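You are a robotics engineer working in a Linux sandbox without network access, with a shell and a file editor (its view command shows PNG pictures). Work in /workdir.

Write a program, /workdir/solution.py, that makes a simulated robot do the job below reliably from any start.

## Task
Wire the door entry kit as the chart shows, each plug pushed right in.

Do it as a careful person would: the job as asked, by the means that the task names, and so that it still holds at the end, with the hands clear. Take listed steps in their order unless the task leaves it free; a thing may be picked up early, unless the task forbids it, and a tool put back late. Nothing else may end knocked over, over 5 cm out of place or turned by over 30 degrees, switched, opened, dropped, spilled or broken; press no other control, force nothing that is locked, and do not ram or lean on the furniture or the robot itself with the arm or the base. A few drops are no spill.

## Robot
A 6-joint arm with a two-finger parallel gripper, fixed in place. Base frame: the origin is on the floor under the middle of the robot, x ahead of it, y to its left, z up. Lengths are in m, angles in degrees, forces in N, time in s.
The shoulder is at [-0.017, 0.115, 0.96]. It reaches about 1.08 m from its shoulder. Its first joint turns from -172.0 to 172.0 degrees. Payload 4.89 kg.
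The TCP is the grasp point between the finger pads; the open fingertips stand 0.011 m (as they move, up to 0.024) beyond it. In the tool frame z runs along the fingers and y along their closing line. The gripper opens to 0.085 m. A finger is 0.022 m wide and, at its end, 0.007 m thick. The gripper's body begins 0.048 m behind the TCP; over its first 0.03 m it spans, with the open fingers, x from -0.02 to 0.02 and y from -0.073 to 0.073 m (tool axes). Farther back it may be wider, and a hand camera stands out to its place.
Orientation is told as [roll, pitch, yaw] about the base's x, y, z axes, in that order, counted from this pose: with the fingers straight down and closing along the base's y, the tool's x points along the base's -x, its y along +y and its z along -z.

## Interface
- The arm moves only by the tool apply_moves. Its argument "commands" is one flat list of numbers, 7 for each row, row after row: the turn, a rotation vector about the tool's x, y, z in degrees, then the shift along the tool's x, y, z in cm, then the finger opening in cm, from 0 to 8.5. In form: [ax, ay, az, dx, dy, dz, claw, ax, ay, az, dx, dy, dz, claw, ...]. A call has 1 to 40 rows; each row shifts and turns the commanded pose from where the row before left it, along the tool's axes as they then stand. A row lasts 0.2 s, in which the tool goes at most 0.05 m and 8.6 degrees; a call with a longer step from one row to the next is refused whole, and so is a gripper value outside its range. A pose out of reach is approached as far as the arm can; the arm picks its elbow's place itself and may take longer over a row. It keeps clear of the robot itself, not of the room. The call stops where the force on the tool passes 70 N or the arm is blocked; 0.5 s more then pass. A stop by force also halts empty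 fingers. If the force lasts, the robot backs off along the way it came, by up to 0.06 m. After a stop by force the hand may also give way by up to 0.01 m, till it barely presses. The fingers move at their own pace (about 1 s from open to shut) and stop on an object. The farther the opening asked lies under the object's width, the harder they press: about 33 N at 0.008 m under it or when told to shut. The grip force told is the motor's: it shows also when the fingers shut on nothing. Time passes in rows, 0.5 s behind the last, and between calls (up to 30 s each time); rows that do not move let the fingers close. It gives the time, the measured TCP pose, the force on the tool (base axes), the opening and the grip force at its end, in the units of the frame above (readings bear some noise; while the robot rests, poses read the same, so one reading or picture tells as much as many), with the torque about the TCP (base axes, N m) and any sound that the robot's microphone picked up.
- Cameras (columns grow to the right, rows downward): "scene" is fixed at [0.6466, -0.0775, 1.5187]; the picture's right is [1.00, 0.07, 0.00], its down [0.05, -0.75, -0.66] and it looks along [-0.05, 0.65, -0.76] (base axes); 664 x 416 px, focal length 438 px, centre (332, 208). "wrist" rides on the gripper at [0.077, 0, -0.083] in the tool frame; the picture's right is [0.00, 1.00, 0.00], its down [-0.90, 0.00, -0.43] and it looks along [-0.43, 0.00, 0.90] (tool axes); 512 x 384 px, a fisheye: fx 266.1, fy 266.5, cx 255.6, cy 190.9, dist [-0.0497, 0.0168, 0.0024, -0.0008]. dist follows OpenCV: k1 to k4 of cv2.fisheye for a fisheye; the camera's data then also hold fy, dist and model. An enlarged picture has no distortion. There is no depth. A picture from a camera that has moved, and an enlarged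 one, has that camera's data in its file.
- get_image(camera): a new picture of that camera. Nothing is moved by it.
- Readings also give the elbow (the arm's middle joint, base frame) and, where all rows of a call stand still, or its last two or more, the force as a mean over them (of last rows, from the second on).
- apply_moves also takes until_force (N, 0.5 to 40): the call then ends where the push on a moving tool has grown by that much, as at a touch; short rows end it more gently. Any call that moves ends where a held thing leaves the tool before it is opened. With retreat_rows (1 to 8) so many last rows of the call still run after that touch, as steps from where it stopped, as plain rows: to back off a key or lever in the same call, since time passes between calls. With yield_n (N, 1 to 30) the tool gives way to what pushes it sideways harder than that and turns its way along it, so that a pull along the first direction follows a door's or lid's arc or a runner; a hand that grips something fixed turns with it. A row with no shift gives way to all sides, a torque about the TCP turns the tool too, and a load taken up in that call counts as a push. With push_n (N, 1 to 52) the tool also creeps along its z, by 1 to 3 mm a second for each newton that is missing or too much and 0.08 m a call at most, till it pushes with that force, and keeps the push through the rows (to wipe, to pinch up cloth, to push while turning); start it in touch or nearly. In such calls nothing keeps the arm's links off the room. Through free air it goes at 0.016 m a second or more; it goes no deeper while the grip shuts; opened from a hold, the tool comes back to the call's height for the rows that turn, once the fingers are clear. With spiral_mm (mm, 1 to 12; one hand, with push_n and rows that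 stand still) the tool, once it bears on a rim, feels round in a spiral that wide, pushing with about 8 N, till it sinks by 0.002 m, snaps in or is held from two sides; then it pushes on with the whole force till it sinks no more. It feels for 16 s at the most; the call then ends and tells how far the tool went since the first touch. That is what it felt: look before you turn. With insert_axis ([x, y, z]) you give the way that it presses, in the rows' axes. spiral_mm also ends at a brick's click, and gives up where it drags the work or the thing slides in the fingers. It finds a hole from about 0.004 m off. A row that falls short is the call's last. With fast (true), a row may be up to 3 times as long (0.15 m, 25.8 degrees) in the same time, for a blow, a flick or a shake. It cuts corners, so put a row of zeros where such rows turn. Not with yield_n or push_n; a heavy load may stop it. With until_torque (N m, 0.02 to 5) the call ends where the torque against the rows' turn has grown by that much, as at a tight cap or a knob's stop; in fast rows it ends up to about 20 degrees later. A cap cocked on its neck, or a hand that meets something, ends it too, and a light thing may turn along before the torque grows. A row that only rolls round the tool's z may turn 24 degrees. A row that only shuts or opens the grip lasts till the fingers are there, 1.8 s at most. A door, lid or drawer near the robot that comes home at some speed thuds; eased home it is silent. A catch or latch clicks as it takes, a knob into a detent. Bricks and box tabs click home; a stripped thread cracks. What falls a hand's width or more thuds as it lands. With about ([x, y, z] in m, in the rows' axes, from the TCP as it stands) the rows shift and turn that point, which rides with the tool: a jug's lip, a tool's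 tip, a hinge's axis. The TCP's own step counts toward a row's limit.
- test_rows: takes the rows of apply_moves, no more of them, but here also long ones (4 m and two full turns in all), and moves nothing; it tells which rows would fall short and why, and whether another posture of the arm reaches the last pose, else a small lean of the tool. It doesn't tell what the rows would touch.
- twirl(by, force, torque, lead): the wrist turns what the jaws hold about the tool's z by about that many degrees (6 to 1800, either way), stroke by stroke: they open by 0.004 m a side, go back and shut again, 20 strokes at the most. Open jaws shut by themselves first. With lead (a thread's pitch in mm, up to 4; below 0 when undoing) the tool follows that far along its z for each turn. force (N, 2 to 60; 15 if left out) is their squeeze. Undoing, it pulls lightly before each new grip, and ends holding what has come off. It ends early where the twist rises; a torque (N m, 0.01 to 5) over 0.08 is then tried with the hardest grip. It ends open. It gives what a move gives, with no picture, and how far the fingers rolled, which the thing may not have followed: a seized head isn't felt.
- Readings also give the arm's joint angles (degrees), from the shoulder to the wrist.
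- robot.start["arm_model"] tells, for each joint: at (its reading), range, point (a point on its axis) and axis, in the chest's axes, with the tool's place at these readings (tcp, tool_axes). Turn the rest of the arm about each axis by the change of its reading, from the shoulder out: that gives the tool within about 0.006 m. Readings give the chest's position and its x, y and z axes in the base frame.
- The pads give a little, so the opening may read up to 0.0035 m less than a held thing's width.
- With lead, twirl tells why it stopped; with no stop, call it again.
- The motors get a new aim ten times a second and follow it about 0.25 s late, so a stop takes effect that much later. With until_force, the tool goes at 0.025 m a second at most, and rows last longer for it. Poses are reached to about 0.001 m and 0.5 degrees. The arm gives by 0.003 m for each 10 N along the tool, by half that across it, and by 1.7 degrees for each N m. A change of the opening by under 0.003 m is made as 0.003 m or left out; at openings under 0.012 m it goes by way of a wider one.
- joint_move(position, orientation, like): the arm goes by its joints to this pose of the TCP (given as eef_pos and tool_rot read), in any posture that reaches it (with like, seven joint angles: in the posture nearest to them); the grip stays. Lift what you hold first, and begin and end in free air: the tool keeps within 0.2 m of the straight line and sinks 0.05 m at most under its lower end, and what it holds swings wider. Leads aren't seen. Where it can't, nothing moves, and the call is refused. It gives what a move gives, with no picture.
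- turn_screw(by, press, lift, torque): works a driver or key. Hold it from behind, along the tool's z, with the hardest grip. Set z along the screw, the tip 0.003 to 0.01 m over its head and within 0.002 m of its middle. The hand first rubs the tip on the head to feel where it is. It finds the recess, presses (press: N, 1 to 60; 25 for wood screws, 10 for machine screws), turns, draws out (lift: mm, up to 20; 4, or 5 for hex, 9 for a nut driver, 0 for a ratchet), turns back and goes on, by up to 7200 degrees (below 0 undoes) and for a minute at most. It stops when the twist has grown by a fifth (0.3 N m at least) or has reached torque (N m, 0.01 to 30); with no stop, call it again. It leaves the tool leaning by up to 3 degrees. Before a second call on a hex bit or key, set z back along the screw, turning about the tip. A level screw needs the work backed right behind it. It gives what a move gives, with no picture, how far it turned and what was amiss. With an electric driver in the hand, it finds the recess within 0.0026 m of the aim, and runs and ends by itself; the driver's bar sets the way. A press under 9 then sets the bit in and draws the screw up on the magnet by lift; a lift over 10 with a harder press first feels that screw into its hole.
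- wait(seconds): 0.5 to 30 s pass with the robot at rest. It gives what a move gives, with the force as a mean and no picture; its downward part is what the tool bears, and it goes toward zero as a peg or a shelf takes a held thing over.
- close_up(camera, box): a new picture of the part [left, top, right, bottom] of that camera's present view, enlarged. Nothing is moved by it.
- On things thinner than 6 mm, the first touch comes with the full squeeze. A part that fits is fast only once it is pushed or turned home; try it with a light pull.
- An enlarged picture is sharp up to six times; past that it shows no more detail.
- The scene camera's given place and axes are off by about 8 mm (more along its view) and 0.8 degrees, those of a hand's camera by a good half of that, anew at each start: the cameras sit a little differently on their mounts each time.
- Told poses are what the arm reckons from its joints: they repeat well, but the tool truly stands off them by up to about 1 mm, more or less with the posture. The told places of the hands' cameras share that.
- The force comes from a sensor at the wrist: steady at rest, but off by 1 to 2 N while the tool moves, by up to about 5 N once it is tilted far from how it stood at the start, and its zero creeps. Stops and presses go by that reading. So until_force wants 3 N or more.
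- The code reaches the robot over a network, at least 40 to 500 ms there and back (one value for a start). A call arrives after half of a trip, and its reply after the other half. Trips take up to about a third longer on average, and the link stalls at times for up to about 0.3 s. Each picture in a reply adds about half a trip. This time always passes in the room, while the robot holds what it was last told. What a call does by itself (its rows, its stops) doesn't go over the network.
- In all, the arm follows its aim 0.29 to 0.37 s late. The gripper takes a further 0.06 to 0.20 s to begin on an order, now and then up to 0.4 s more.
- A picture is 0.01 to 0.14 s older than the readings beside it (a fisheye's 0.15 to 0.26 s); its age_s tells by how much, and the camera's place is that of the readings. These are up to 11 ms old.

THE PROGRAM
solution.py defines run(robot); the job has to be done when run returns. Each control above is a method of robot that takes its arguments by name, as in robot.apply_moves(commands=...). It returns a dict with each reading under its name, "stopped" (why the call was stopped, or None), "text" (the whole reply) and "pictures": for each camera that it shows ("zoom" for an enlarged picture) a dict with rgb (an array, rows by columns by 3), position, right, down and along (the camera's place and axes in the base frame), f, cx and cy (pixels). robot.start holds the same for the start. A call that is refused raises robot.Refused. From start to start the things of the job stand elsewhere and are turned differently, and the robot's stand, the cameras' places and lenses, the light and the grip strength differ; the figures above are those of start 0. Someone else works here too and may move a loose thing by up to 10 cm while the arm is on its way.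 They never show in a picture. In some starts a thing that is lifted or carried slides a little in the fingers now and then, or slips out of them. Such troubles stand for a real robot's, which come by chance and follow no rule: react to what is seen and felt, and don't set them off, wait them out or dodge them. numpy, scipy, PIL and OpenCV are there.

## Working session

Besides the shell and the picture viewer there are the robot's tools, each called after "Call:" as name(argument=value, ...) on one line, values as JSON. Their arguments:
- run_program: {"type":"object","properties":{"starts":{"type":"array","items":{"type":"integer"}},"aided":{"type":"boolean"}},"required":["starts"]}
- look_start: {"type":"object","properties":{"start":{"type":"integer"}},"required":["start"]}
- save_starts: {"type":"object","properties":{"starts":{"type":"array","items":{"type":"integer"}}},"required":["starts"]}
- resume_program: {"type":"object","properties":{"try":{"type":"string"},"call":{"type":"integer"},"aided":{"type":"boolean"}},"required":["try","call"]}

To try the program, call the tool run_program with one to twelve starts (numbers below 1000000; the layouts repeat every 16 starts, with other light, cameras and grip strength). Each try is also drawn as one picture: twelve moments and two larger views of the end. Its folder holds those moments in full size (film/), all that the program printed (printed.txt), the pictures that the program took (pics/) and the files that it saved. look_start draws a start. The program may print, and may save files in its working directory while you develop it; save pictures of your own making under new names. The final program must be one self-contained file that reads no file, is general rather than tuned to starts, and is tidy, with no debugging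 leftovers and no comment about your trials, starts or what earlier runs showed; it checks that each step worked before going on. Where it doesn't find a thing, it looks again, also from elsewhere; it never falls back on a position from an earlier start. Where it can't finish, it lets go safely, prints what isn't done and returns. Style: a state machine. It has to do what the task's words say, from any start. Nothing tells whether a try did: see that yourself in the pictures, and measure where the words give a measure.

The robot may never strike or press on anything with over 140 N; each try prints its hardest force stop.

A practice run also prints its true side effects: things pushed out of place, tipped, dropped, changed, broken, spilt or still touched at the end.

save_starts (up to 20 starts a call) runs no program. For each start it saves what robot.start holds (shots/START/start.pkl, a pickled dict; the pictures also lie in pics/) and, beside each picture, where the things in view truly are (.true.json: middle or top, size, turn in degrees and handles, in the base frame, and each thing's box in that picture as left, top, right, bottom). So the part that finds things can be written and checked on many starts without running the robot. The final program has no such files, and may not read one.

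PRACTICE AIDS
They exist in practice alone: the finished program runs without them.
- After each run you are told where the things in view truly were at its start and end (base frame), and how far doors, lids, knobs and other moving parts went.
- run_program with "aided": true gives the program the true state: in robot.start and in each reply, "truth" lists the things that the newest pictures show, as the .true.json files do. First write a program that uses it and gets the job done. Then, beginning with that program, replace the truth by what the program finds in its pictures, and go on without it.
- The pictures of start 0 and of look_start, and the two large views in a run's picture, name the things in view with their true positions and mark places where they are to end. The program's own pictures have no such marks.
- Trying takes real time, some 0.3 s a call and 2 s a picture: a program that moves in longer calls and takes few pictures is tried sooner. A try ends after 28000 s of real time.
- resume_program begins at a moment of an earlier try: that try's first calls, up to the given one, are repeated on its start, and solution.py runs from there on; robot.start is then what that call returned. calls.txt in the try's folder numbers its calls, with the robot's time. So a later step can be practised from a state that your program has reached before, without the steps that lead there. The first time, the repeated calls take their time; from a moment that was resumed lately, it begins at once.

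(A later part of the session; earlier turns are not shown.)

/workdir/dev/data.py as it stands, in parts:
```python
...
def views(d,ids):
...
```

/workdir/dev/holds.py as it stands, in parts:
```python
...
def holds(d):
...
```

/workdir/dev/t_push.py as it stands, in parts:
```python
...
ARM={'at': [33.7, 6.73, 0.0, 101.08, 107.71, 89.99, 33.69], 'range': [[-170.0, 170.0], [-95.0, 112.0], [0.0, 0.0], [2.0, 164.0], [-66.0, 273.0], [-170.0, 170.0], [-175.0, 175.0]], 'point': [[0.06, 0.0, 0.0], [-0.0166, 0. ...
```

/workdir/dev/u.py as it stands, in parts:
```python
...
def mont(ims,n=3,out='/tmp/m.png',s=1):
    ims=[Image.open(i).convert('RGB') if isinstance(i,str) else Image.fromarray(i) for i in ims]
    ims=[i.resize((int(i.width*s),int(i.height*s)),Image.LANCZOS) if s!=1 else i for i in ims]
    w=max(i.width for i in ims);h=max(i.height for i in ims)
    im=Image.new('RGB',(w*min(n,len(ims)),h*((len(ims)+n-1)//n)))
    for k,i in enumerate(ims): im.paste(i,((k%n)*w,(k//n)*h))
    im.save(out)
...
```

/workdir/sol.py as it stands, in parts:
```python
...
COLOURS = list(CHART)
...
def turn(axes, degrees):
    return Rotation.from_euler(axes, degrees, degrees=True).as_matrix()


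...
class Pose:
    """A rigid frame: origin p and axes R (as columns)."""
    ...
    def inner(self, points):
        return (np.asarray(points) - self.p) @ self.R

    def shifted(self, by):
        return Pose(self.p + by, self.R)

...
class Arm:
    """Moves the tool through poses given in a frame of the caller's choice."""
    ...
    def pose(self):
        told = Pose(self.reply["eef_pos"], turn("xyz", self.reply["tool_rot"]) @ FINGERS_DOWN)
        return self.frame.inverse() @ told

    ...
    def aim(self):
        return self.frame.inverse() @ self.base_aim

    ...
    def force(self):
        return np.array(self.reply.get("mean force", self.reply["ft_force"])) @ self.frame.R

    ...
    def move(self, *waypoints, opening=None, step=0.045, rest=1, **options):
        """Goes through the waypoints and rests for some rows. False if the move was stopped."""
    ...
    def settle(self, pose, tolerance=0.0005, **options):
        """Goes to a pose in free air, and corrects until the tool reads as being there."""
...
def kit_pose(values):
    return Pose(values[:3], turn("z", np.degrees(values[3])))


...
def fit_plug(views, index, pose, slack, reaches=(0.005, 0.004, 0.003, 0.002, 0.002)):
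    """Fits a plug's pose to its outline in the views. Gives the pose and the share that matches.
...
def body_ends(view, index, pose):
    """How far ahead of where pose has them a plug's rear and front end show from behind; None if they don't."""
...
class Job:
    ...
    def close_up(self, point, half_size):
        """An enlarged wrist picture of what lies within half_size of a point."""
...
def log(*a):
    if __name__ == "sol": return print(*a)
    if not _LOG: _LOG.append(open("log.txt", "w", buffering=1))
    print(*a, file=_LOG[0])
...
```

```bash
cd /workdir && cat dev/dbg.py dev/sum.py dev/data.py dev/u.py dev/resume.py; ls dev runs
```

```text
import pickle, time
np.set_printoptions(suppress=True, linewidth=200)
_LOG = []
def log(*a):
    if __name__ == "sol": return print(*a)
    if not _LOG: _LOG.append(open("log.txt", "w", buffering=1))
    print(*a, file=_LOG[0])
def dump(name, obj):
    if __name__ != "sol": pickle.dump(obj, open(name + ".pkl", "wb"))
def show(p):
    return "[%.1f %.1f %.1f | %.1f %.1f %.1f%s]" % (*(p.p * 1000), *Rotation.from_matrix(p.R).as_euler("ZYX", degrees=True), " s%.2f" % p.score if hasattr(p, "score") else "")
class Spy:
    def __init__(s, robot):
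        s.r = robot; s.start = robot.start; s.Refused = robot.Refused; s.calls = 0; s.pics = 0; s.t0 = time.time(); s.clock = 0; s.truth = None
        if RESUME:
            s.calls = RESUME[0]; s.start = RESUME[1]["start"]; w = s.start["pictures"]["wrist"]; w["rgb"] = np.zeros(w["rgb"], np.uint8)
    def __getattr__(s, name):
        def call(**kw):
            r = getattr(s.r, name)(**kw); s.calls += 1; s.pics += bool(r.get("pictures")); s.clock = r.get("clock", s.clock)
            if r.get("pictures"): s.truth = r.get("truth")
            if r.get("heard") and "snap" not in str(r["heard"]): log("HEARD", r["heard"])
            return r
        return call
    def stamp(s): return "call %d pic %d t %.0f real %.0f" % (s.calls, s.pics, s.clock, time.time() - s.t0)
def note(job, view):
    pickle.dump((job.robot.pics, job.arm.frame.p, job.arm.frame.R, job.mount, view.hand.p, view.hand.R, view.opening, job.white), open("views.pkl", "ab"))
def true(job, near):
    T = [(job.arm.frame.inner(x["centre"]), x["tilt"]) for x in job.robot.truth or [] if x["name"].endswith(" plug")]
    T = [(np.linalg.norm(p - near.p), ((p - near.p) * 1000).round(1).tolist(), t) for p, t in T]
    return "T%s %s" % min(T)[1:] if T and min(T)[0] < 0.02 else ""
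RESUME = None
KEEP = "mount white seated pushed_again tries searches troubles phantoms looks".split()
def checkpoint(job, state):
    log(state.__name__, job.robot.stamp())
    if state.__name__ == "survey":
        d = {k: getattr(job, k) for k in KEEP}
        d["poses"] = [(p.p, p.R) for p in (job.arm.frame, job.arm.base_aim)]; d["opening"] = job.arm.opening
        st = dict(job.robot.start); w = dict(st["pictures"]["wrist"]); w["rgb"] = w["rgb"].shape; st["pictures"] = {"wrist": w}; st.pop("truth", None)
        d["start"] = st
        pickle.dump((job.robot.calls, d), open("check.pkl", "ab"))
def resumed(job, state):
    if RESUME is None: return state
    d = RESUME[1]
    for k in KEEP:
        if k in d: setattr(job, k, d[k])
    job.tries = {k: min(v, 2) for k, v in job.tries.items()}
    job.arm.frame, job.arm.base_aim = (Pose(*p) for p in d["poses"]); job.arm.opening = d["opening"]; job.arm.reply = job.robot.r.start
    return job.survey
import sys,re,glob
for d in sorted(sum((glob.glob('runs/'+a) for a in sys.argv[1:]),[]),key=lambda s:int(s.split('start')[1])):
    L=open(d+'/log.txt').read().splitlines()
    st=[l for l in L if re.match(r'\w+ call',l)]
    try: pr=open(d+'/printed.txt').read().strip()[-300:]
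    except Exception: pr='?'
    F=[-float(re.findall(r'\[([^\]]*)\]',l)[1].split()[1]) for l in L if l.startswith('  press')]
    G=[l.split()[2] for l in L if l.startswith('  grip')]
    print('==',d[5:],st[-1],'|',pr,'| Fmax',max(F,default=0),'grip',G[:1])
    cur=[];out=[];call=''
    def flush():
        if cur: out.append(' '.join(cur))
    for l in L:
        if re.match(r'\w+ call',l): call=l.split()[2]+'/'+l.split()[4]
        w=l.split()
        if l.startswith('CHOOSE'): flush();cur=[w[1][0]+':'+(w[2][:3] if w[2]!='port' else w[3])]
        elif w and w[0] in('MISS','NOSNAP','EMPTY','HEARD','search','tug','put_down','back_off','STOP','locate') and call!='0/0': cur.append((w[0] if w[0] not in('STOP','HEARD','EMPTY') else '<'+l[:46].strip()+'>')+'@'+call)
        elif l.startswith('  way') and float(w[1])>8: cur.append('w'+w[1])
        elif l.startswith('  inspect') and '|' not in l: cur.append('phantom@'+call)
        elif l.startswith('  grip') and abs(float(w[1])-.014)>.0012: cur.append('width'+w[1])
        elif l.startswith('  DOUBTFUL {'): cur.append(l.strip())
        elif l.startswith('  hold'):
            v=[float(x) for x in re.findall(r'\[([^\]]*)\]',l)[1].replace('|','').split()];m=float(l.split(']')[2].split()[0])
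            if max(map(abs,v[:3]))>1.8 or abs(v[4])>3 or m<0.7: cur.append('slid(%.1f,%.1f,%.0f,m%.2f)@%s'%(v[0],v[2],v[4],m,call))
    flush();print('   ',', '.join(out))
from sol import *
from dev.u import mont,glob
def get(d):
    sh,fr=pickle.load(open(d+'/cal.pkl','rb'))
    sv,fr,mount=pickle.load(open(d+'/survey.pkl','rb'));fr=Pose(*fr)
    mk=lambda L:[View(a,fr,mount,fr.inverse()@Pose(*b),c) for a,b,c in L]
    looks=[(n,p,y,[View(a,fr,mount,Pose(*b),c) for a,b,c in L]) for n,p,y,L in pickle.load(open(d+'/looks.pkl','rb'))]
    return mk(sh),mk(sv),looks
COL=np.array([(255,0,0),(0,80,255),(0,200,0),(255,255,0),(255,128,0),(255,255,255),(40,40,40),(90,0,90)],np.uint8)
def getl(d):
    cal,sv,looks=get(d);W=white_point(cal)
    for v in cal+sv+[v for l in looks for v in l[3]]: v.labels=label_leads(v,W)
    return cal,sv,looks
from dev.u import load,pic
def views(d,ids):
    f=open(d+'/views.pkl','rb');M={}
    try:
        while True: r=pickle.load(f);M[r[0]]=r
    except EOFError: pass
    out=[]
    for i in ids:
        _,fp,fR,m,hp,hR,o,W=M[i]
        v=View(load(pic(d,i)),Pose(fp,fR),m,Pose(hp,hR),o);v.white=W;v.labels=label_leads(v,W);out.append(v)
    return out
def over(v,poses=()):
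    im=(0.55*v.rgb+0.45*COL[v.labels]).astype(np.uint8)
    for p in poses:
        pts,_=plug_outline(p.inner(v.camera.p),False)
        for u in v.project(p.outer(pts)): cv2.circle(im,(int(u[0]),int(u[1])),1,(0,255,255),-1)
    return im
import re
import json,glob,numpy as np,cv2
from PIL import Image
def load(f):
    d=json.load(open(f[:-4]+'.json'))
    d={k:(np.array(v) if isinstance(v,list) else v) for k,v in d.items()}
    d['rgb']=np.array(Image.open(f).convert('RGB'))
    return d
def ray(p,u,v):
    d=p['right']*(u-p['cx'])/p['f']+p['down']*(v-p['cy'])/p['f']+p['along']
    return d/np.linalg.norm(d)
def onz(p,u,v,z):
    d=ray(p,u,v); return p['position']+d*(z-p['position'][2])/d[2]
def mont(ims,n=3,out='/tmp/m.png',s=1):
    ims=[Image.open(i).convert('RGB') if isinstance(i,str) else Image.fromarray(i) for i in ims]
    ims=[i.resize((int(i.width*s),int(i.height*s)),Image.LANCZOS) if s!=1 else i for i in ims]
    w=max(i.width for i in ims);h=max(i.height for i in ims)
    im=Image.new('RGB',(w*min(n,len(ims)),h*((len(ims)+n-1)//n)))
    for k,i in enumerate(ims): im.paste(i,((k%n)*w,(k//n)*h))
    im.save(out)
from scipy.spatial.transform import Rotation as Rot
def corrected(p,c):
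    M=np.array([p['right'],p['down'],p['along']]).T
    q=dict(p); q['position']=p['position']+M@c[:3]
    M=M@Rot.from_rotvec(c[3:6]).as_matrix()
    q['right'],q['down'],q['along']=M.T
    if len(c)>6:
        q['f']=p['f']*(1+c[6])
        if 'fy' in p: q['fy']=p['fy']*(1+c[6])
    return q
def proj(p,X):
    d=(np.asarray(X)-p['position'])@np.array([p['right'],p['down'],p['along']]).T
    if 'dist' in p:
        r=np.hypot(d[...,0],d[...,1])+1e-12; th=np.arctan2(r,d[...,2]); k=p['dist']
        s=th*(1+k[0]*th**2+k[1]*th**4+k[2]*th**6+k[3]*th**8)/r
        return np.stack([p['cx']+p['f']*s*d[...,0],p['cy']+p['fy']*s*d[...,1]],-1)
    return np.stack([p['cx']+p['f']*d[...,0]/d[...,2],p['cy']+p['f']*d[...,1]/d[...,2]],-1)
def warp(p,o,a,b,na,nb):
    A,B=np.meshgrid(np.arange(-na,na+1),np.arange(-nb,nb+1))
    uv=proj(p,o+A[...,None]*a+B[...,None]*b).astype(np.float32)
    return cv2.remap(p['rgb'],uv[...,0],uv[...,1],cv2.INTER_CUBIC)

def pic(d,i):
    L=sorted(glob.glob(d+'/pics/*.png'),key=lambda f:(int(f.split('/')[-1].split('_')[0]),f))
    return L[i+1]
import sys,pickle,base64,subprocess
d,call=sys.argv[1],int(sys.argv[2])
f=open('runs/%s/check.pkl'%d,'rb');L=[]
try:
    while True: L.append(pickle.load(f))
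except EOFError: pass
r=[x for x in L if x[0]<=call][-1]
open('/tmp/res.py','w').write('import base64\nRESUME=pickle.loads(base64.b64decode(%r))\n'%base64.b64encode(pickle.dumps(r)))
subprocess.run(['python3','dev/build.py','/tmp/res.py']);print('resume at call',r[0])
dev:
ba0.py
base.py
build.py
data.py
dbg.py
ed.py
holds.py
resume.py
sum.py
t_push.py
t_survey.py
u.py

runs:
002_start0
003_start0
004_start0
005_start10
005_start12
005_start5
005_start7
006_start10
006_start13
006_start2
006_start4
006_start5
006_start8
008_start0
008_start13
009_start0
010_start0
010_start1
010_start13
010_start3
```

```bash
cd /workdir && cat dev/holds.py dev/t_push.py | head -120; sed -n 1,60p runs/010_start0/log.txt | cut -c1-220; nproc
```

```text
import re,sys,numpy as np,glob
def holds(d):
    out=[];first=False;pic=0
    for l in open(d+'/log.txt'):
        if re.match(r'\w+ call',l): pic=int(l.split()[4])
        if l.startswith('CHOOSE'): col=l.split()[1]
        if l.startswith('  grip'): first=True
        if l.startswith('  hold') and first:
            first=False
            B=[np.array([float(x) for x in b.replace('|','').replace(',',' ').split()]) for b in re.findall(r'\[([^\]]*)\]',l)]
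            if len(B)==3: out.append((pic+1,col,B[0],B[2]+[-B[1][1],B[1][0],B[1][2]],float(l.split()[-1])))
    return out

def run(robot):
    class R0: pass
    r0=R0(); r0.start=dict(robot.start); 
    import pickle
    r0.start.setdefault("arm_model", ARM)
    r0.apply_moves=robot.apply_moves
    arm=Arm(r0); arm.frame=kit_pose([0.6495,0.6501,0.7394,-0.7851])
    def mv(p,**k):
        arm.move(p,**k); arm.base_aim=arm.frame@p
        log(show(p),'err',((arm.pose.p-p.p)*1000).round(1),Rotation.from_matrix(arm.pose.R@p.R.T).as_rotvec(degrees=True).round(2),arm.force.round(1),arm.reply["joint angles"],arm.reply["clock"],arm.reply["text"].split("chest axes")[1].split("\n")[1:], [arm.reaches(p,s) for s in (0,0.01,0.02,0.03,0.05)])
    p0=arm.pose
    for d in (6,10,14,17,20,13):
        mv(p0.shifted([0,d/1000,0]),step=0.002,rest=2)
    log(arm.reply["text"])
    arm.move(opening=0.021,rest=2)
    p=arm.aim
    mv(p.shifted([0,0,0.04]),step=0.02)
    mv(p.shifted([0,0,0.07]),step=0.02)
    for x in (-0.3,-0.018,0.228,0.05):
        log('x',x)
        q=Pose([x,-0.05,0.17],p.R)
        mv(q,step=0.02)
        q=q.shifted([0,0.024,-0.04]); mv(q,step=0.02)
        mv(q,rest=1); mv(q,rest=3)
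        c=np.zeros(3)
        for k in range(5):
            c+=q.p-arm.pose.p
            q=q.shifted([0,0.002,0]); mv(q.shifted(c),rest=1); log('   net',((arm.pose.p-q.p)*1000).round(1))
        for k in range(3):
            q=q.shifted([0,0.003,0]); mv(q.shifted(c),rest=1); log('   open',((arm.pose.p-q.p)*1000).round(1))
ARM={'at': [33.7, 6.73, 0.0, 101.08, 107.71, 89.99, 33.69], 'range': [[-170.0, 170.0], [-95.0, 112.0], [0.0, 0.0], [2.0, 164.0], [-66.0, 273.0], [-170.0, 170.0], [-175.0, 175.0]], 'point': [[0.06, 0.0, 0.0], [-0.0166, 0.1148, 0.0], [-0.0166, 0.1148, 0.0], [0.0976, 0.0335, 0.4221], [0.408, 0.2405, 0.3022], [0.3376, 0.3462, 0.3022], [0.4206, 0.4016, 0.202]], 'axis': [[0.0, 0.0, 1.0], [-0.5549, 0.8319, 0.0], [0.0, 0.0, 0.0], [-0.5549, 0.8319, 0.0], [0.5549, -0.8319, 0.0], [-0.8319, -0.5549, 0.0017], [-0.0015, -0.0008, -1.0]], 'slides': [False, False, False, False, False, False, False], 'tcp': [0.4204, 0.4015, 0.06], 'tool_axes': [[-1.0, -0.0002, 0.0015], [-0.0002, 1.0, -0.0008], [-0.0015, -0.0008, -1.0]]}
locate call 0 pic 0 t 0 real 0
kit [ 0.638  0.651  0.748 -0.781] [[0.83, 0.79, 0.75], [0.43, 0.64, 0.74]]
confirm call 0 pic 0 t 0 real 0
kit [ 0.65   0.657  0.739 -0.792] [[0.83, 0.79, 0.74], [0.86, 0.82, 0.83]]
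measure call 4 pic 2 t 6 real 4
calib [6, 3, 6, 5, 8, 6, 3, 6] [0.14 0.32] [ 0.6495  0.6501  0.7393 -0.7854] [-5.  -0.3  1.   2.6  2.1 -1.6]
survey call 20 pic 10 t 31 real 20
   red [-75.2 -105.8 7.4 | 84.5 -0.5 -1.1 s0.99] [-159.6 -69.5 7.6 | 76.6 0.3 -4.0 s0.96]
   blue [105.1 -46.0 7.9 | 115.0 -1.0 3.0 s0.96] [23.3 -83.7 7.9 | 114.2 -1.8 -3.0 s0.93]
   green [-202.0 -63.9 8.0 | 106.4 -1.4 7.6 s0.97] [-293.8 -73.6 8.2 | 106.3 -1.5 -3.0 s0.89]
   yellow [278.7 -172.1 6.5 | 118.9 -3.0 -4.2 s0.93] [357.7 -129.4 7.2 | 119.6 -3.7 2.5 s0.86]
   orange [73.7 -157.2 8.1 | 54.1 0.0 -1.1 s0.94] [146.6 -209.9 7.5 | 53.7 -1.2 -6.6 s0.94]
   white [-114.9 -85.0 8.9 | 100.5 -3.8 0.9 s0.96] [-25.9 -75.2 9.1 | 97.9 -1.9 -4.9 s0.94]
choose call 30 pic 15 t 42 real 28
order ('white', 'red', 'green', 'blue', 'orange', 'yellow') {('white', 'blue'): 17.0, ('red', 'green'): 10.3, ('green', 'blue'): 3.1, ('blue', 'orange'): 3.0} {'red': {'white', 'green'}, 'blue': {'orange'}, 'green': {'re
CHOOSE white SOUNDER [-25.9 -75.2 9.1 | 97.9 -1.9 -4.9 s0.94]
inspect call 30 pic 15 t 42 real 28
  inspect [-25.5 -75.9 8.3 | 97.4 -1.4 -3.6 s0.99] 
  way 2.5 [10.   0.  -2.  23.   2.6] lean 3.4
grasp call 36 pic 18 t 50 real 34
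  between [-25.0 -77.2 8.3 | 97.4 -1.3 -3.1] 1.0
  grip 0.0139 32.6 -3
lift call 41 pic 19 t 58 real 39
carry call 42 pic 19 t 62 real 45
align call 43 pic 19 t 79 real 88
  hold [299.8 -34.3 32.5 | 90.3 -0.0 -0.2] d [-0.0 0.6 0.0 | -0.1 0.2 -0.0] 0.91 
  socket [-0.6 -0.   0.5]
enter call 48 pic 20 t 85 real 95
  press -0.003 [-0.1 -6.   0.9] [ -0.3 -12.3   3.7] None
push call 49 pic 20 t 88 real 99
  press 0.001 [-0.1 -1.8  0.8] [  0.5 -11.8   4. ] snap
  press -0.000996166305116094 [ 0.  -1.9  0.6] [ 0.5 -6.7  2.9] None
release call 51 pic 20 t 90 real 102
  gap SOUNDER [299.5 -16.7 33.8 | 90.0 0.0 -1.8] 1.0 
  SEATED white SOUNDER
survey call 55 pic 21 t 95 real 105
   red [-160.2 -69.4 8.2 | 76.8 0.6 -5.8 s0.95] [16.4 -134.2 8.3 | 45.5 2.9 1.8 s0.73]
   blue [23.0 -83.6 8.0 | 113.7 0.3 -3.3 s0.96] [105.1 -46.8 8.1 | 114.8 -3.1 4.3 s0.95]
   green [-202.1 -64.1 8.3 | 105.7 -2.4 7.8 s0.97] [-294.2 -73.0 8.4 | 106.3 -1.8 -4.7 s0.89]
   yellow [278.3 -172.0 5.6 | 117.3 1.5 -6.0 s0.90] [358.0 -129.5 6.1 | 118.5 -2.6 0.4 s0.81]
   orange [146.6 -209.8 7.2 | 54.0 -2.7 -6.2 s0.94] [74.1 -156.7 9.6 | 53.1 -5.4 -1.7 s0.84]
   white [-21.2 -144.1 14.1 | 176.5 -3.9 4.7 s0.92]
choose call 65 pic 26 t 105 real 113
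CHOOSE white port 6 [-21.2 -144.1 14.1 | 176.5 -3.9 4.7 s0.92]
inspect call 65 pic 26 t 105 real 113
  inspect [-21.7 -144.4 10.7 | 172.2 8.6 -16.1 s0.97] 
  way 2.4 [ 2.  0.  2. 19.  5.] lean 0.0
grasp call 71 pic 29 t 113 real 118
  between [-20.5 -145.1 10.7 | 174.3 9.0 -14.4] 1.0
  grip 0.0139 32.6 -15
lift call 76 pic 30 t 120 real 124
carry call 77 pic 30 t 124 real 129
align call 78 pic 30 t 134 real 145
  hold [89.8 -35.4 33.5 | 90.0 -0.2 0.0] d [-1.3 0.5 -0.1 | -0.0 0.5 -0.0] 0.81 
  socket [-0.3  0.   0.6]
enter call 82 pic 31 t 139 real 149
  press -0.003 [-0.3 -6.2  0.9] [-0.4 -9.8  4.2] None
push call 83 pic 31 t 141 real 151
  press 0.001 [ 0.1 -4.4  0.9] [ -0.2 -18.1   5.3] None
  press 0.004 [-0.1 -0.6  0.8] [  0.  -15.1   4.6] snap
2
```

```bash
cd /workdir && cat > /tmp/e1.py <<'E'
import sys; sys.path.insert(0,'/workdir')
from dev.data import *
from dev.holds import holds
rows=[]
for d in ['runs/010_start0','runs/010_start1','runs/010_start3','runs/010_start13']:
    H=holds(d)
    for (i,col,B,T,tilt),v in zip(H,views(d,[h[0] for h in H])):
        e=Pose(B[:3]/1000,Rotation.from_euler('ZYX',B[3:6],degrees=True).as_matrix())
        t=e.shifted(T/1000)
        a=body_ends(v,COLOURS.index(col),t)
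        if a is None: print(d,i,col,'none');continue
        rows.append((int(d.split('start')[1]),i,COLOURS.index(col),*T,tilt,B[4],*(a*1000)))
R=np.array(rows);np.save('/tmp/e1.npy',R)
for s in (0,1,3,13):
    r=R[R[:,0]==s];print(s,len(r),'T med',np.median(r[:,3:6],0).round(1),'ends med',np.median(r[:,8:],0).round(2),'mad',(1.48*np.median(abs(r[:,8:]-np.median(r[:,8:],0)),0)).round(2))
for c in range(6):
    r=R[R[:,2]==c]
    if len(r):print(COLOURS[c],len(r),np.median(r[:,8:],0).round(2))
print(R[R[:,0]==0].round(1))
E
python3 /tmp/e1.py
```

```text
0 15 T med [0.3 0.9 0.5] ends med [-0.57  0.16] mad [0.68 1.25]
1 38 T med [ 0.   0.3 -1.4] ends med [-0.18  1.58] mad [0.99 0.72]
3 33 T med [0.7 0.7 0.7] ends med [-1.79 -0.45] mad [0.68 0.52]
13 24 T med [-0.7 -0.8 -0.4] ends med [0.05 1.67] mad [1.2  0.73]
red 20 [-1.26 -0.23]
blue 28 [-0.18  0.9 ]
green 28 [-0.53  0.77]
yellow 12 [-0.03  0.93]
orange 22 [-0.52  1.58]
[[  0.   42.    2.    0.5   0.    0.   88.   -0.3  -1.6  -0.6]
 [  0.   53.    2.    0.    1.9  -0.4  88.    0.   -0.5  -0.7]
 [  0.   89.    0.    0.4   1.7  -1.   89.    0.1  -2.7  -0.9]
 [  0.  100.    0.    0.3   0.1   0.5  90.   -0.4  -2.4  -0.8]
 [  0.  111.    1.    0.    0.9   0.3  95.   -0.3  -0.9   0. ]
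 [  0.  122.    1.    0.    0.2  -0.2  88.    0.2  -1.2   0.2]
 [  0.  133.    4.    0.2   1.2   1.4  91.   -0.1  -1.   -0.7]
 [  0.  143.    3.    0.6   1.    1.4  90.    0.4  -0.1   0.4]
 [  0.  153.    3.   -0.3   0.4   0.8  91.   -0.1   0.2   0.9]
 [  0.  164.    3.    0.6   1.6   0.4  89.   -0.2  -1.4   0.4]
 [  0.  174.    3.    0.3  -0.6   1.4  92.    0.1   0.1   3.3]
 [  0.  185.    4.    0.1   0.6   0.7  90.    0.4  -0.1   0.2]
 [  0.  195.    4.    0.8   0.9   1.3  90.   -0.2  -0.5   2.1]
 [  0.  205.    4.    0.1   0.9   1.4  90.    0.4  -0.6   1.8]
 [  0.  224.    4.    0.4   1.4  -0.6  86.   -0.   -0.2  -1.4]]
```

```bash
cd /workdir && grep -l spiral runs/*/calls.txt src_v1/* 2>/dev/null; head -5 runs/010_start0/calls.txt | cut -c1-200; cat src/40_kit.py | sed -n 75,150p; python3 dev/sum.py '010_start0' | cut -c1-1500
```

```text
1 2.9 s apply_moves
2 3.0 s get_image
3 5.5 s apply_moves
4 5.5 s get_image
5 7.8 s apply_moves
    if not fits:
        return None
    best = min(fits, key=lambda fit: fit.fun).x
    log("kit", best.round(3), scores(best, everyone).round(2).tolist())  #D
    return kit_pose(best) if scores(best, everyone).max(axis=0).min() > 0.4 else None


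def socket_map(view, centre, reach):
    """How much each spot of the front face near centre looks like a dark hole in a bright ring."""
    cell, rim = 0.00025, 21
    across, upward = (np.arange(-count, count + 1) * cell for count in np.round(np.array(reach) / cell) + rim)
    face = lattice(across, [0.0], upward)[:, 0] + centre
    radius = np.hypot(*np.mgrid[-rim:rim + 1, -rim:rim + 1]) * cell
    grey = cv2.GaussianBlur(view.sample(view.rgb.mean(axis=2, dtype=np.float32), face), (0, 0), 1.5)
    matches = []
    for wall in (0.03, 0.2, 0.5, 1.2):
        template = np.select([radius < 0.003, radius < 0.004], [0.0, 1.0], wall).astype(np.float32)
        matches.append(cv2.matchTemplate(grey, cv2.GaussianBlur(template, (0, 0), 3.0), cv2.TM_CCOEFF_NORMED))
    return np.max(matches, axis=0), face[rim:-rim, rim:-rim]


def spot_sockets(view, names, reach):
    """Pixel places of the open sockets in a view; all must be off their guess by about the same."""
    free = (~view.hand_mask()).astype(np.uint8)
    around = box_corners([-0.006, 0.006], [0.0], [-0.006, 0.006])
    maps = {}
    for name in names:
        centre = socket(name)
        sight = centre - view.camera.p
        if sight[1] / (sight @ sight) > 1.6 and view.sample(free, centre + around, smooth=False).all():
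            maps[name] = socket_map(view, centre, reach)
    if not maps:
        return {}
    together = sum(ndimage.maximum_filter(match.clip(0) ** 2, 7) for match, _ in maps.values())
    peak = np.unravel_index(together.argmax(), together.shape)
    near = np.hypot(*(np.indices(together.shape) - np.reshape(peak, (2, 1, 1)))) < 11
    found = {}
    for name, (match, face) in maps.items():
        best = (match * near).max()
        if best > 0.72:
            weight = (match * near - best + 0.08).clip(0)
            found[name] = view.project(np.tensordot(weight, face, 2) / weight.sum())
    return found


def calibrate(shots, frame):
    """Fits the kit's frame and the hand camera's mount to sightings of the sockets.

    shots holds (picture, hand pose in the base frame, opening). Gives None if the fit is poor.
    """
    looseness = np.array([0.005] * 3 + [0.008] * 3)

    def misfit(values):
        errors = [View(shot[0], kit_pose(values), values[4:]).project([socket(name) for name in found])
                  - list(found.values()) for shot, found in zip(shots, sightings) if found]
        return np.concatenate([np.vstack(errors).ravel(), 0.3 * values[4:] / looseness])

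    for slide in (0.0, 0.025, -0.025):
        values = np.concatenate([frame.outer([slide, 0, 0]), [np.radians(heading(frame.R[:, 0]))], np.zeros(6)])
        for reach in ((0.018, 0.032), (0.012, 0.018), (0.003, 0.003)):
            kit = kit_pose(values)
            sightings = [spot_sockets(View(picture, kit, values[4:], kit.inverse() @ hand, opening), SOCKET_X, reach)
                         for picture, hand, opening in shots]
            count = sum(map(len, sightings))
            if count < 2.5 * len(shots):
                break
            fit = least_squares(misfit, values, loss="soft_l1", f_scale=0.4, x_scale=0.001)
            values = fit.x
        else:
            errors = np.hypot(*fit.fun[:2 * count].reshape(-1, 2).T)
            log("calib", [len(s) for s in sightings], np.percentile(errors, [50, 90]).round(2), values[:4].round(4), (values[4:] * 1000).round(1))  #D
            if np.mean(errors < 1.2) > 0.85 and len(set().union(*sightings)) >= 10:
                return kit_pose(values), values[4:]
    return None


== 010_start0 finish call 727 pic 242 t 1151 real 1233 | All six leads are wired. | Fmax 30.2 grip ['32.6']
    w:SOU, w:6, g:4, g:KEY, r:POW w10.5 <STOP stopped in row 13: the force on the tool>@177/62 back_off@181/62, r:POW w10.6 <STOP stopped in row 6: the force on the tool c>@206/71 <STOP stopped in row 4: the force on the tool c>@208/71 put_down@210/71 <STOP stopped in row 17: the force on the tool>@210/71 back_off@212/71, r:POW w10.4 <STOP stopped in row 15: the force on the tool>@230/79 back_off@233/79, r:POW w8.6, r:1, b:REA, b:3, o:STR slid(-0.1,0.2,-13,m0.81)@402/132 put_down@404/133 back_off@406/133, y:2 slid(-2.1,3.0,-18,m0.86)@431/142 put_down@434/143 back_off@436/143, y:2 slid(1.4,-1.1,-13,m0.69)@462/152, y:EXI slid(-2.5,3.1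,-18,m0.80)@500/163 put_down@502/164 back_off@504/164, y:EXI, o:STR slid(-0.4,-0.1,-15,m0.92)@564/184 put_down@566/185 back_off@568/185, o:STR slid(-0.2,-0.0,-16,m0.92)@593/194 put_down@595/195 back_off@597/195, o:STR, o:5 w9.8 <STOP stopped in row 15: the force on the tool>@650/214 back_off@655/214, o:5 w8.6
```

```bash
cd /workdir && grep -n -A14 "inspect call 17[01]" runs/010_start0/log.txt | cut -c1-260 | head -24; grep -n -B3 -A3 "grasp call 206\|grasp call 230\|grasp call 650" runs/010_start0/log.txt | cut -c1-260; python3 -c "
from dev.u import *
mont([pic('runs/010_start0',i) for i in (61,62,71,79,213,214)],3,s=0.7)"
```

```text
130:inspect call 171 pic 59 t 272 real 291
131-  inspect [4.3 -59.1 7.8 | 74.8 4.5 -0.0 s0.86] T[0.1, 0.8, 0.8] 86
132-  way 10.5 [-40.   26.   -2.   23.    2.1] lean 4.0
133-  tugcost 37.2
134-grasp call 177 pic 62 t 279 real 296
135-STOP stopped in row 13: the force on the tool changed by as much as was asked; the commanded pose now lies on the row's line, as far along as the tool got [-0.0097 -0.0344  0.0055] [0.2 0.2 1.9] ["stopped in row 13: the force on the tool changed by as much
136-back_off call 181 pic 62 t 287 real 304
137-survey call 182 pic 62 t 289 real 307
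138-   red [15.8 -137.9 8.1 | 64.5 -1.0 -7.9 s0.91] [11.4 -52.7 7.9 | 69.9 -16.3 -3.6 s0.48]
139-   blue [27.8 -81.2 8.1 | 113.2 -0.8 -6.3 s0.95] [105.1 -45.7 7.2 | 114.1 -2.9 -6.7 s0.92]
140-   yellow [278.4 -172.1 6.4 | 118.9 -3.7 -4.8 s0.92] [358.4 -129.0 4.2 | 118.2 0.4 -1.4 s0.85]
141-   orange [146.2 -209.9 7.2 | 54.5 -2.6 -2.3 s0.96] [73.7 -157.1 7.8 | 55.0 1.3 -0.3 s0.93]
142-choose call 193 pic 67 t 301 real 317
143-order ('red', 'blue', 'orange', 'yellow') {('blue', 'orange'): 3.0} {'red': {'green'}, 'blue': {'orange', 'white'}}
144-CHOOSE red POWER [11.4 -52.7 7.9 | 69.9 -16.3 -3.6 s0.48]
170-  inspect [-31.0 -117.8 11.0 | 60.4 7.7 14.8 s0.87] T[0.4, 1.0, 0.5] 82
171-  way 10.4 [-25.  -34.   -2.   23.    5.3] lean 0.0
172-  tugcost 16.6
173:grasp call 230 pic 79 t 365 real 406
174-STOP stopped in row 15: the force on the tool changed by as much as was asked; the commanded pose now lies on the row's line, as far along as the tool got [-0.0125 -0.0189  0.004 ] [-0.1 -0.4  0.4] ["stopped in row 15: the force on the tool changed by as m
175-back_off call 233 pic 79 t 373 real 413
176-survey call 234 pic 79 t 374 real 416
--
464-inspect call 644 pic 211 t 1041 real 1137
465-  inspect [-75.7 -91.9 9.3 | 144.3 7.7 -1.5 s0.99] T[0.1, 1.0, 0.8] 83
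466-  way 9.8 [ -2.  -10.   -2.   19.    3.6] lean 0.0
467:grasp call 650 pic 214 t 1048 real 1143
468-STOP stopped in row 15: the force on the tool changed by as much as was asked; the commanded pose now lies on the row's line, as far along as the tool got [ 0.0002 -0.0005  0.0109] [-0.2 -0.6  1.4] ["stopped in row 15: the force on the tool changed by as m
469-back_off call 655 pic 214 t 1058 real 1152
470-survey call 656 pic 214 t 1060 real 1155
```

View /tmp/m.png

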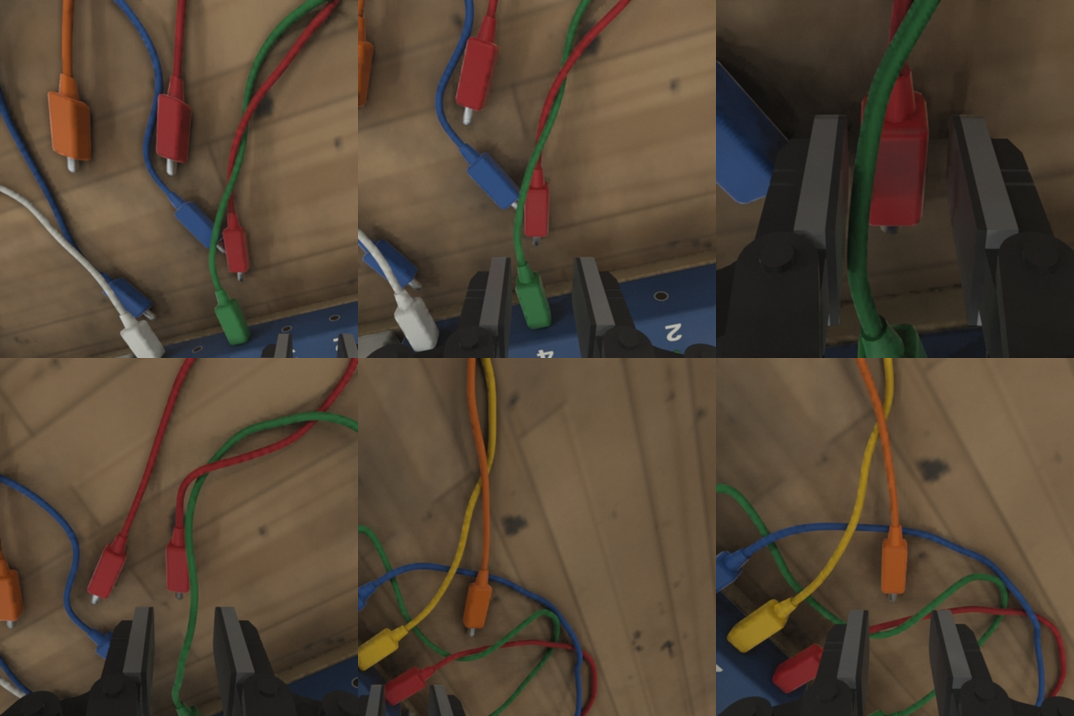

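```bash
cd /workdir && cat dev/build.py && python3 - <<'E'
s=open('dev/t_push.py').read()
arm=s[s.index('ARM={'):]
open('dev/t_spiral.py','w').write('''
def run(robot):
    class R0: pass
    r0=R0(); r0.start=dict(robot.start)
    r0.start.setdefault("arm_model", ARM)
    r0.apply_moves=robot.apply_moves
    arm=Arm(r0); arm.frame=kit_pose([0.6495,0.6501,0.7393,-0.7854]); arm.opening=0.0
    p0=arm.pose
    def tell(t): print(t,((arm.pose.p-p0.p)*1000).round(1),arm.force.round(1),arm.reply["clock"],arm.reply.get("heard"),arm.reply["stopped"],arm.reply["text"].split("chest axes")[1].split("\\n")[1:])
    arm.move(p0.shifted([0,0.001,0.0035]),rest=3); tell('off')
    arm.move(p0.shifted([0,0.012,0.0035]),step=0.001,rest=0,until_force=4); tell('touch')
    arm.move(rest=3); tell('rest')
    arm.move(rest=3,push_n=12,spiral_mm=6,insert_axis=[float(x) for x in arm.aim.R[1]]); tell('spiral')
    print({k:v for k,v in arm.reply.items() if k not in("pictures","text","truth")})
    arm.move(rest=3); tell('rest')
    robot.close_up(camera="wrist",box=[166,140,346,320])
'''+arm)
E
python3 dev/build.py dev/t_spiral.py
```

```text
import glob,sys,re
parts=[open(f).read() for f in sorted(glob.glob('/workdir/src/[1-8]*.py'))]
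mode=sys.argv[1]
if mode=='final':
    t=''.join(parts)
    t=''.join(l for l in t.splitlines(True) if not l.rstrip().endswith('#D'))
    t=t.rstrip()+'\n'
else:
    t=''.join(parts)+open('/workdir/dev/dbg.py').read()+(open(mode).read() if mode!='debug' else '')
open(sys.argv[2] if len(sys.argv)>2 else '/workdir/solution.py','w').write(t)
```

Call:
resume_program(try="010_start0", call=48, aided=true)

```text
start 0: the program ran to its end; ended at 101 s after 6 calls; force stops 0; side effects: ek white lead b is still touched; picture: runs/011_start0/film.png
truly, at the start (base frame, m): red lead middle [0.415, 0.615, 0.744]; red plug middle [0.489, 0.715, 0.747], turned -57.0 degrees; red plug middle [0.523, 0.629, 0.747], turned -52.0 degrees; blue lead middle [0.584, 0.486, 0.746]; blue plug middle [0.608, 0.575, 0.747], turned -21.0 degrees; blue plug middle [0.692, 0.543, 0.747], turned -21.0 degrees; green lead middle [0.37, 0.687, 0.744]; green plug middle [0.391, 0.807, 0.747], turned -29.0 degrees; green plug middle [0.463, 0.748, 0.747], turned -29.0 degrees; yellow lead middle [0.738, 0.216, 0.743]; yellow plug middle [0.726, 0.332, 0.747], turned -17.0 degrees; yellow plug middle [0.812, 0.306, 0.747], turned -17.0 degrees; orange lead middle [0.494, 0.425, 0.742]; orange plug middle [0.592, 0.487, 0.747], turned -81.0 degrees; orange plug middle [0.606, 0.398, 0.747], turned -81.0 degrees; white lead middle [0.481, 0.555, 0.744]
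truly, at the end (base frame, m): red lead middle [0.432, 0.599, 0.744]; red plug middle [0.489, 0.715, 0.748], turned -58.0 degrees; red plug middle [0.567, 0.544, 0.747], turned -89.0 degrees; blue lead middle [0.584, 0.486, 0.746]; blue plug middle [0.608, 0.575, 0.747], turned -21.0 degrees; blue plug middle [0.692, 0.543, 0.747], turned -21.0 degrees; green lead middle [0.372, 0.686, 0.744]; green plug middle [0.391, 0.807, 0.747], turned -29.0 degrees; green plug middle [0.463, 0.748, 0.747], turned -29.0 degrees; yellow lead middle [0.738, 0.216, 0.743]; yellow plug middle [0.726, 0.332, 0.747], turned -17.0 degrees; yellow plug middle [0.812, 0.306, 0.747], turned -17.0 degrees; orange plug middle [0.606, 0.398, 0.747], turned -81.0 degrees; white lead middle [0.677, 0.438, 0.759]; white plug middle [0.534, 0.562, 0.751], turned 41.0 degrees; white plug middle [0.848, 0.424, 0.776], turned -46.0 degrees
off [-0.9  0.6  3.2] [-0.3 -0.4 -0.4] 86.7 None None []
touch [-0.1  4.2  2.5] [ 0.3 -0.3  0. ] 88.4 None stopped in row 6: the force on the tool changed by as much as was asked; the commanded pose now lies on the row's line, as far along as the tool got ["stopped in row 6: the force on the tool changed by as much as was asked; the commanded pose now lies on the row's line, as far along as the tool got"]
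rest [-0.1  4.   2.6] [ 0.2 -0.9 -1.5] 89.7 None None []
spiral [-1.   7.8  3.2] [ 0.6 -9.1  0.8] 99.6 None stopped in row 3: it sank and bears again, or is held from two sides; the commanded pose is now the measured one ['stopped in row 3: it sank and bears again, or is held from two sides; the commanded pose is now the measured one']
{'stopped': 'stopped in row 3: it sank and bears again, or is held from two sides; the commanded pose is now the measured one', 'clock': 99.6, 'eef_pos': [0.8455, 0.4232, 0.7943], 'tool_rot': [-1.3, 0.0, 43.7], 'ft_force': [-1.3, -2.0, -0.9], 'mean force': [-5.99, -6.89, 0.78], 'moment': [0.04, -0.05, -0.01], 'gripper_width': 0.0139, 'gripper_force': 32.9, 'joint angles': [20.0, 68.8, 0.0, 32.6, 102.0, 91.2, -23.7], 'elbow': [0.4299, 0.1419, 1.113], "joints allow a turn about the tool's z of": [190.0, -150.0], 'the tool went since the first touch': [0.0014, 0.0028, 0.0005], 'chest position': [-0.0, 0.0001, 0.9599], 'chest axes': [[1.0, 0.0, 0.0], [0.0, 1.0, 0.0], [0.0, 0.0, 1.0]], 'stopped in row 3': 'it sank and bears again, or is held from two sides; the commanded pose is now the measured one'}
rest [-0.9  7.7  3.2] [ 0.1 -1.3 -0.3] 100.9 None None []
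```

```bash
cd /workdir && python3 - <<'E'
s=open('dev/t_push.py').read()
arm=s[s.index('ARM={'):]
open('dev/t_spiral.py','w').write('''
def run(robot):
    class R0: pass
    r0=R0(); r0.start=dict(robot.start)
    r0.start.setdefault("arm_model", ARM)
    r0.apply_moves=robot.apply_moves
    arm=Arm(r0); arm.frame=kit_pose([0.6495,0.6501,0.7393,-0.7854]); arm.opening=0.0
    p0=arm.pose
    def tell(t): print(t,((arm.pose.p-p0.p)*1000).round(1),arm.force.round(1),arm.reply["clock"],arm.reply.get("heard"),str(arm.reply["stopped"])[:90],arm.reply.get('the tool went since the first touch'))
    for off,sp in (((0,-0.005),8),((0,0.001),8),((0.0,0.008),10),((0.013,0),5),((0.003,-0.008),12)):
        q=p0.shifted([off[0],-0.001,off[1]])
        arm.settle(q); print('---',off,sp)
        arm.move(q.shifted([0,0.012,0]),step=0.001,rest=0,until_force=4); tell('touch')
        arm.move(rest=3,push_n=10,spiral_mm=sp,insert_axis=[float(x) for x in arm.aim.R[1]]); tell('spiral')
        if arm.reply.get("heard"): break
        arm.move(Pose([arm.pose.p[0],q.p[1],arm.pose.p[2]],q.R),step=0.002,rest=2); tell('back')
'''+arm)
E
python3 dev/build.py dev/t_spiral.py
```

```text
(no output)
```

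Call:
resume_program(try="010_start0", call=48)

```text
start 0: the program ran to its end; ended at 199 s after 30 calls; force stops 0; side effects: ek white lead b is still touched; picture: runs/012_start0/film.png
truly, at the start (base frame, m): red lead middle [0.415, 0.615, 0.744]; red plug middle [0.489, 0.715, 0.747], turned -57.0 degrees; red plug middle [0.523, 0.629, 0.747], turned -52.0 degrees; blue lead middle [0.584, 0.486, 0.746]; blue plug middle [0.608, 0.575, 0.747], turned -21.0 degrees; blue plug middle [0.692, 0.543, 0.747], turned -21.0 degrees; green lead middle [0.37, 0.687, 0.744]; green plug middle [0.391, 0.807, 0.747], turned -29.0 degrees; green plug middle [0.463, 0.748, 0.747], turned -29.0 degrees; yellow lead middle [0.738, 0.216, 0.743]; yellow plug middle [0.726, 0.332, 0.747], turned -17.0 degrees; yellow plug middle [0.812, 0.306, 0.747], turned -17.0 degrees; orange lead middle [0.494, 0.425, 0.742]; orange plug middle [0.592, 0.487, 0.747], turned -81.0 degrees; orange plug middle [0.606, 0.398, 0.747], turned -81.0 degrees; white lead middle [0.481, 0.555, 0.744]
truly, at the end (base frame, m): red lead middle [0.435, 0.597, 0.744]; red plug middle [0.489, 0.715, 0.748], turned -58.0 degrees; red plug middle [0.572, 0.542, 0.747], turned -87.0 degrees; blue lead middle [0.585, 0.486, 0.746]; blue plug middle [0.609, 0.575, 0.747], turned -17.0 degrees; blue plug middle [0.692, 0.543, 0.747], turned -21.0 degrees; green lead middle [0.373, 0.685, 0.744]; green plug middle [0.391, 0.807, 0.747], turned -29.0 degrees; green plug middle [0.463, 0.748, 0.747], turned -29.0 degrees; yellow lead middle [0.738, 0.216, 0.743]; yellow plug middle [0.726, 0.332, 0.747], turned -17.0 degrees; yellow plug middle [0.812, 0.306, 0.747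], turned -17.0 degrees; orange plug middle [0.593, 0.487, 0.748], turned -81.0 degrees; orange plug middle [0.606, 0.398, 0.747], turned -81.0 degrees; white lead middle [0.678, 0.434, 0.751]; white plug middle [0.536, 0.558, 0.751], turned 47.0 degrees
--- (0, -0.005) 8
touch [-0.1  1.9 -5.2] [-0.6 -0.8  0.5] 93.5 None stopped in row 6: the force on the tool changed by as much as was asked; the commanded pos None
spiral [-0.1  8.1  2.7] [-0.  -8.3  0.2] 110.8 None None [0.0037, 0.0045, 0.0075]
back [-0.2  7.7  7. ] [  3.7   2.8 -18.8] 112.8 None None None
--- (0, 0.001) 8
touch [-0.2  2.2  0.9] [-0.1 -1.4 -0.3] 118.8 None stopped in row 7: the force on the tool changed by as much as was asked; the commanded pos None
spiral [0.5 5.4 7. ] [-1.  -8.7  1.1] 129.8 None stopped in row 3: it sank and bears again, or is held from two sides; the commanded pose i [0.0025, 0.0019, 0.006]
back [ 1.1 -0.8  6.5] [-0.6 -0.1 -0.1] 131.7 None None None
--- (0.0, 0.008) 10
touch [-0.4  2.6  7.7] [ 0.5 -0.5  0.3] 136.2 None stopped in row 6: the force on the tool changed by as much as was asked; the commanded pos None
spiral [0.9 6.2 8.8] [-0.  -8.2 -0. ] 153.7 None None [0.0017, 0.0001, 0.0009]
back [1.  5.8 8.6] [ 6.   0.7 -2.4] 155.1 None None None
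--- (0.013, 0) 5
touch [13.1  1.5 -0.2] [-0.1 -0.6  0.4] 160.8 None stopped in row 6: the force on the tool changed by as much as was asked; the commanded pos None
spiral [18.5  1.5 -2.2] [-0.8 -8.6  0.3] 178.2 None None [0.0036, -0.0036, -0.0022]
back [22.4  0.9 -5.4] [-0.7 -0.4  0.1] 180.1 None None None
--- (0.003, -0.008) 12
touch [ 2.9  1.5 -7.9] [-0.4 -1.3  0.2] 184.4 None stopped in row 5: the force on the tool changed by as much as was asked; the commanded pos None
spiral [-0.1  4.5 -1.9] [-0.5 -8.5  0.9] 197.0 None stopped in row 3: it sank and bears again, or is held from two sides; the commanded pose i [-0.0003, 0.0044, 0.0059]
back [-0.4 -0.6 -2.1] [-0.2 -0.4 -0.1] 198.7 None None None
```

```bash
cd /workdir && cat > /tmp/e2.py <<'E'
import sys,re; sys.path.insert(0,'/workdir')
from dev.data import *
rows=[]
for d in ['runs/010_start0','runs/010_start1','runs/010_start3','runs/010_start13']:
    n=0
    for l in open(d+'/log.txt'):
        if re.match(r'\w+ call',l): p=int(l.split()[4])
        if l.startswith('CHOOSE'): col=l.split()[1]
        if l.startswith('  inspect') and 'T[' in l and '|' in l and n<22:
            B=[np.array([float(x) for x in b.replace('|','').replace(',',' ').replace('s','').split()]) for b in re.findall(r'\[([^\]]*)\]',l)]
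            tilt=float(l.split()[-1]);n+=1
            V=views(d,[p+1,p+2,p+3])
            e=Pose(B[0][:3]/1000,turn('z',B[0][3]))
            f,m=fit_plug(V,COLOURS.index(col),e,[0.005, 0.005, 0.004, 12, 10, 15])
            a=Rotation.from_matrix(f.R).as_euler('ZYX',degrees=True)
            rows.append((int(d.split('start')[1]),p,COLOURS.index(col),B[0][2],f.p[2]*1000,90-tilt,B[0][4],a[1],a[2],e.inner(f.p)[0]*1000,m))
R=np.array(rows);np.save('/tmp/e2.npy',R)
for s in (0,1,3,13):
    r=R[(R[:,0]==s)];fl=r[(r[:,5]==0)&(r[:,4]<9.5)]
    print(s,len(r),len(fl),'flat z',fl[:,4].mean().round(2),fl[:,4].std().round(2),'pitch',fl[:,7].mean().round(2),fl[:,7].std().round(2),'roll',fl[:,8].std().round(1),'all dpitch',(r[:,7]-r[:,5]).mean().round(2),(r[:,7]-r[:,5]).std().round(2),'dx',r[:,9].mean().round(2),r[:,9].std().round(2))
print(R[R[:,5]!=0][:,[0,1,4,5,6,7,8,10]].round(1))
E
python3 /tmp/e2.py
```

```text
0 19 8 flat z 7.24 0.65 pitch -0.79 1.12 roll 0.8 all dpitch -0.55 0.94 dx 0.26 0.28
1 22 15 flat z 7.46 0.44 pitch -1.47 0.64 roll 1.6 all dpitch -1.33 0.69 dx 0.42 0.2
3 22 15 flat z 7.81 0.28 pitch -0.94 0.96 roll 1.4 all dpitch -1.06 0.92 dx 0.2 0.12
13 22 11 flat z 7.09 0.48 pitch -1.22 1.12 roll 1.1 all dpitch -0.87 1.12 dx 0.25 0.26
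[[  0.   59.    7.8   4.    4.5   4.4  -0.1   0.8]
 [  0.   67.    7.9   1.   -1.5  -0.3  -1.6   0.8]
 [  0.   76.   11.    8.    7.7   7.7  14.5   0.8]
 [  0.   84.   11.5  11.    9.7  10.3  10.1   0.8]
 [  0.  148.    7.4   3.    3.    2.1  -3.9   0.9]
 [  0.  169.    7.3   6.    5.3   6.   -2.4   0.9]
 [  0.  180.    7.9   4.    3.9   3.8  -4.9   0.9]
 [  0.  190.    7.5   4.    3.8   3.8  -3.3   1. ]
 [  0.  200.    8.    4.    4.1   4.   -2.8   1. ]
 [  0.  211.    9.2   7.    7.7   8.   -1.1   1. ]
 [  0.  219.   11.1   8.    4.2   6.2 -12.6   0.8]
 [  1.   45.   28.3 -14.  -14.3 -14.4   3.9   1. ]
 [  1.   79.   28.  -14.  -14.4 -14.4   2.2   1. ]
 [  1.  105.   33.8  -1.   -1.4  -2.    0.3   1. ]
 [  1.  263.    8.5   3.    2.2   2.8   2.1   1. ]
 [  1.  297.    8.7   3.    1.3   1.6   5.1   1. ]
 [  1.  315.    8.4   3.    0.8   0.7   3.8   1. ]
 [  1.  335.    8.7   4.    1.7   2.5   3.    1. ]
 [  3.   35.    8.9   4.    2.7   3.3  -2.7   1. ]
 [  3.   46.    8.6   2.    1.6   1.5  -2.1   1. ]
 [  3.   56.    8.4   2.   -0.2  -0.1  -3.4   1. ]
 [  3.   64.    8.7   2.   -0.6   0.1  -3.4   1. ]
 [  3.  231.    9.2   2.   -1.   -0.3  -4.4   1. ]
 [  3.  256.    8.4   2.    1.1   0.7   0.7   1. ]
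 [  3.  285.    7.1   1.    0.9   0.5  -1.9   1. ]
 [ 13.   36.    9.5   6.    8.    6.8  17.6   1. ]
 [ 13.   48.   35.6   5.    4.1   4.6  -0.5   1. ]
 [ 13.   82.    7.9   4.    4.    4.1  -1.3   1. ]
 [ 13.  119.    8.3   5.    3.8   4.6  -1.    1. ]
 [ 13.  130.    8.5   5.    3.    3.3  -4.2   1. ]
 [ 13.  143.    8.4   5.    3.7   3.9  -0.8   1. ]
 [ 13.  151.    7.5   2.   -1.7  -0.6  -0.8   1. ]
 [ 13.  165.   36.5   4.    0.6   3.2  -1.2   0.9]
 [ 13.  185.   10.9  14.   13.1  12.9   1.5   1. ]
 [ 13.  197.    8.6   5.    4.2   5.2  -2.    0.9]
 [ 13.  247.   25.8 -17.  -15.3 -16.   -4.7   1. ]]
```

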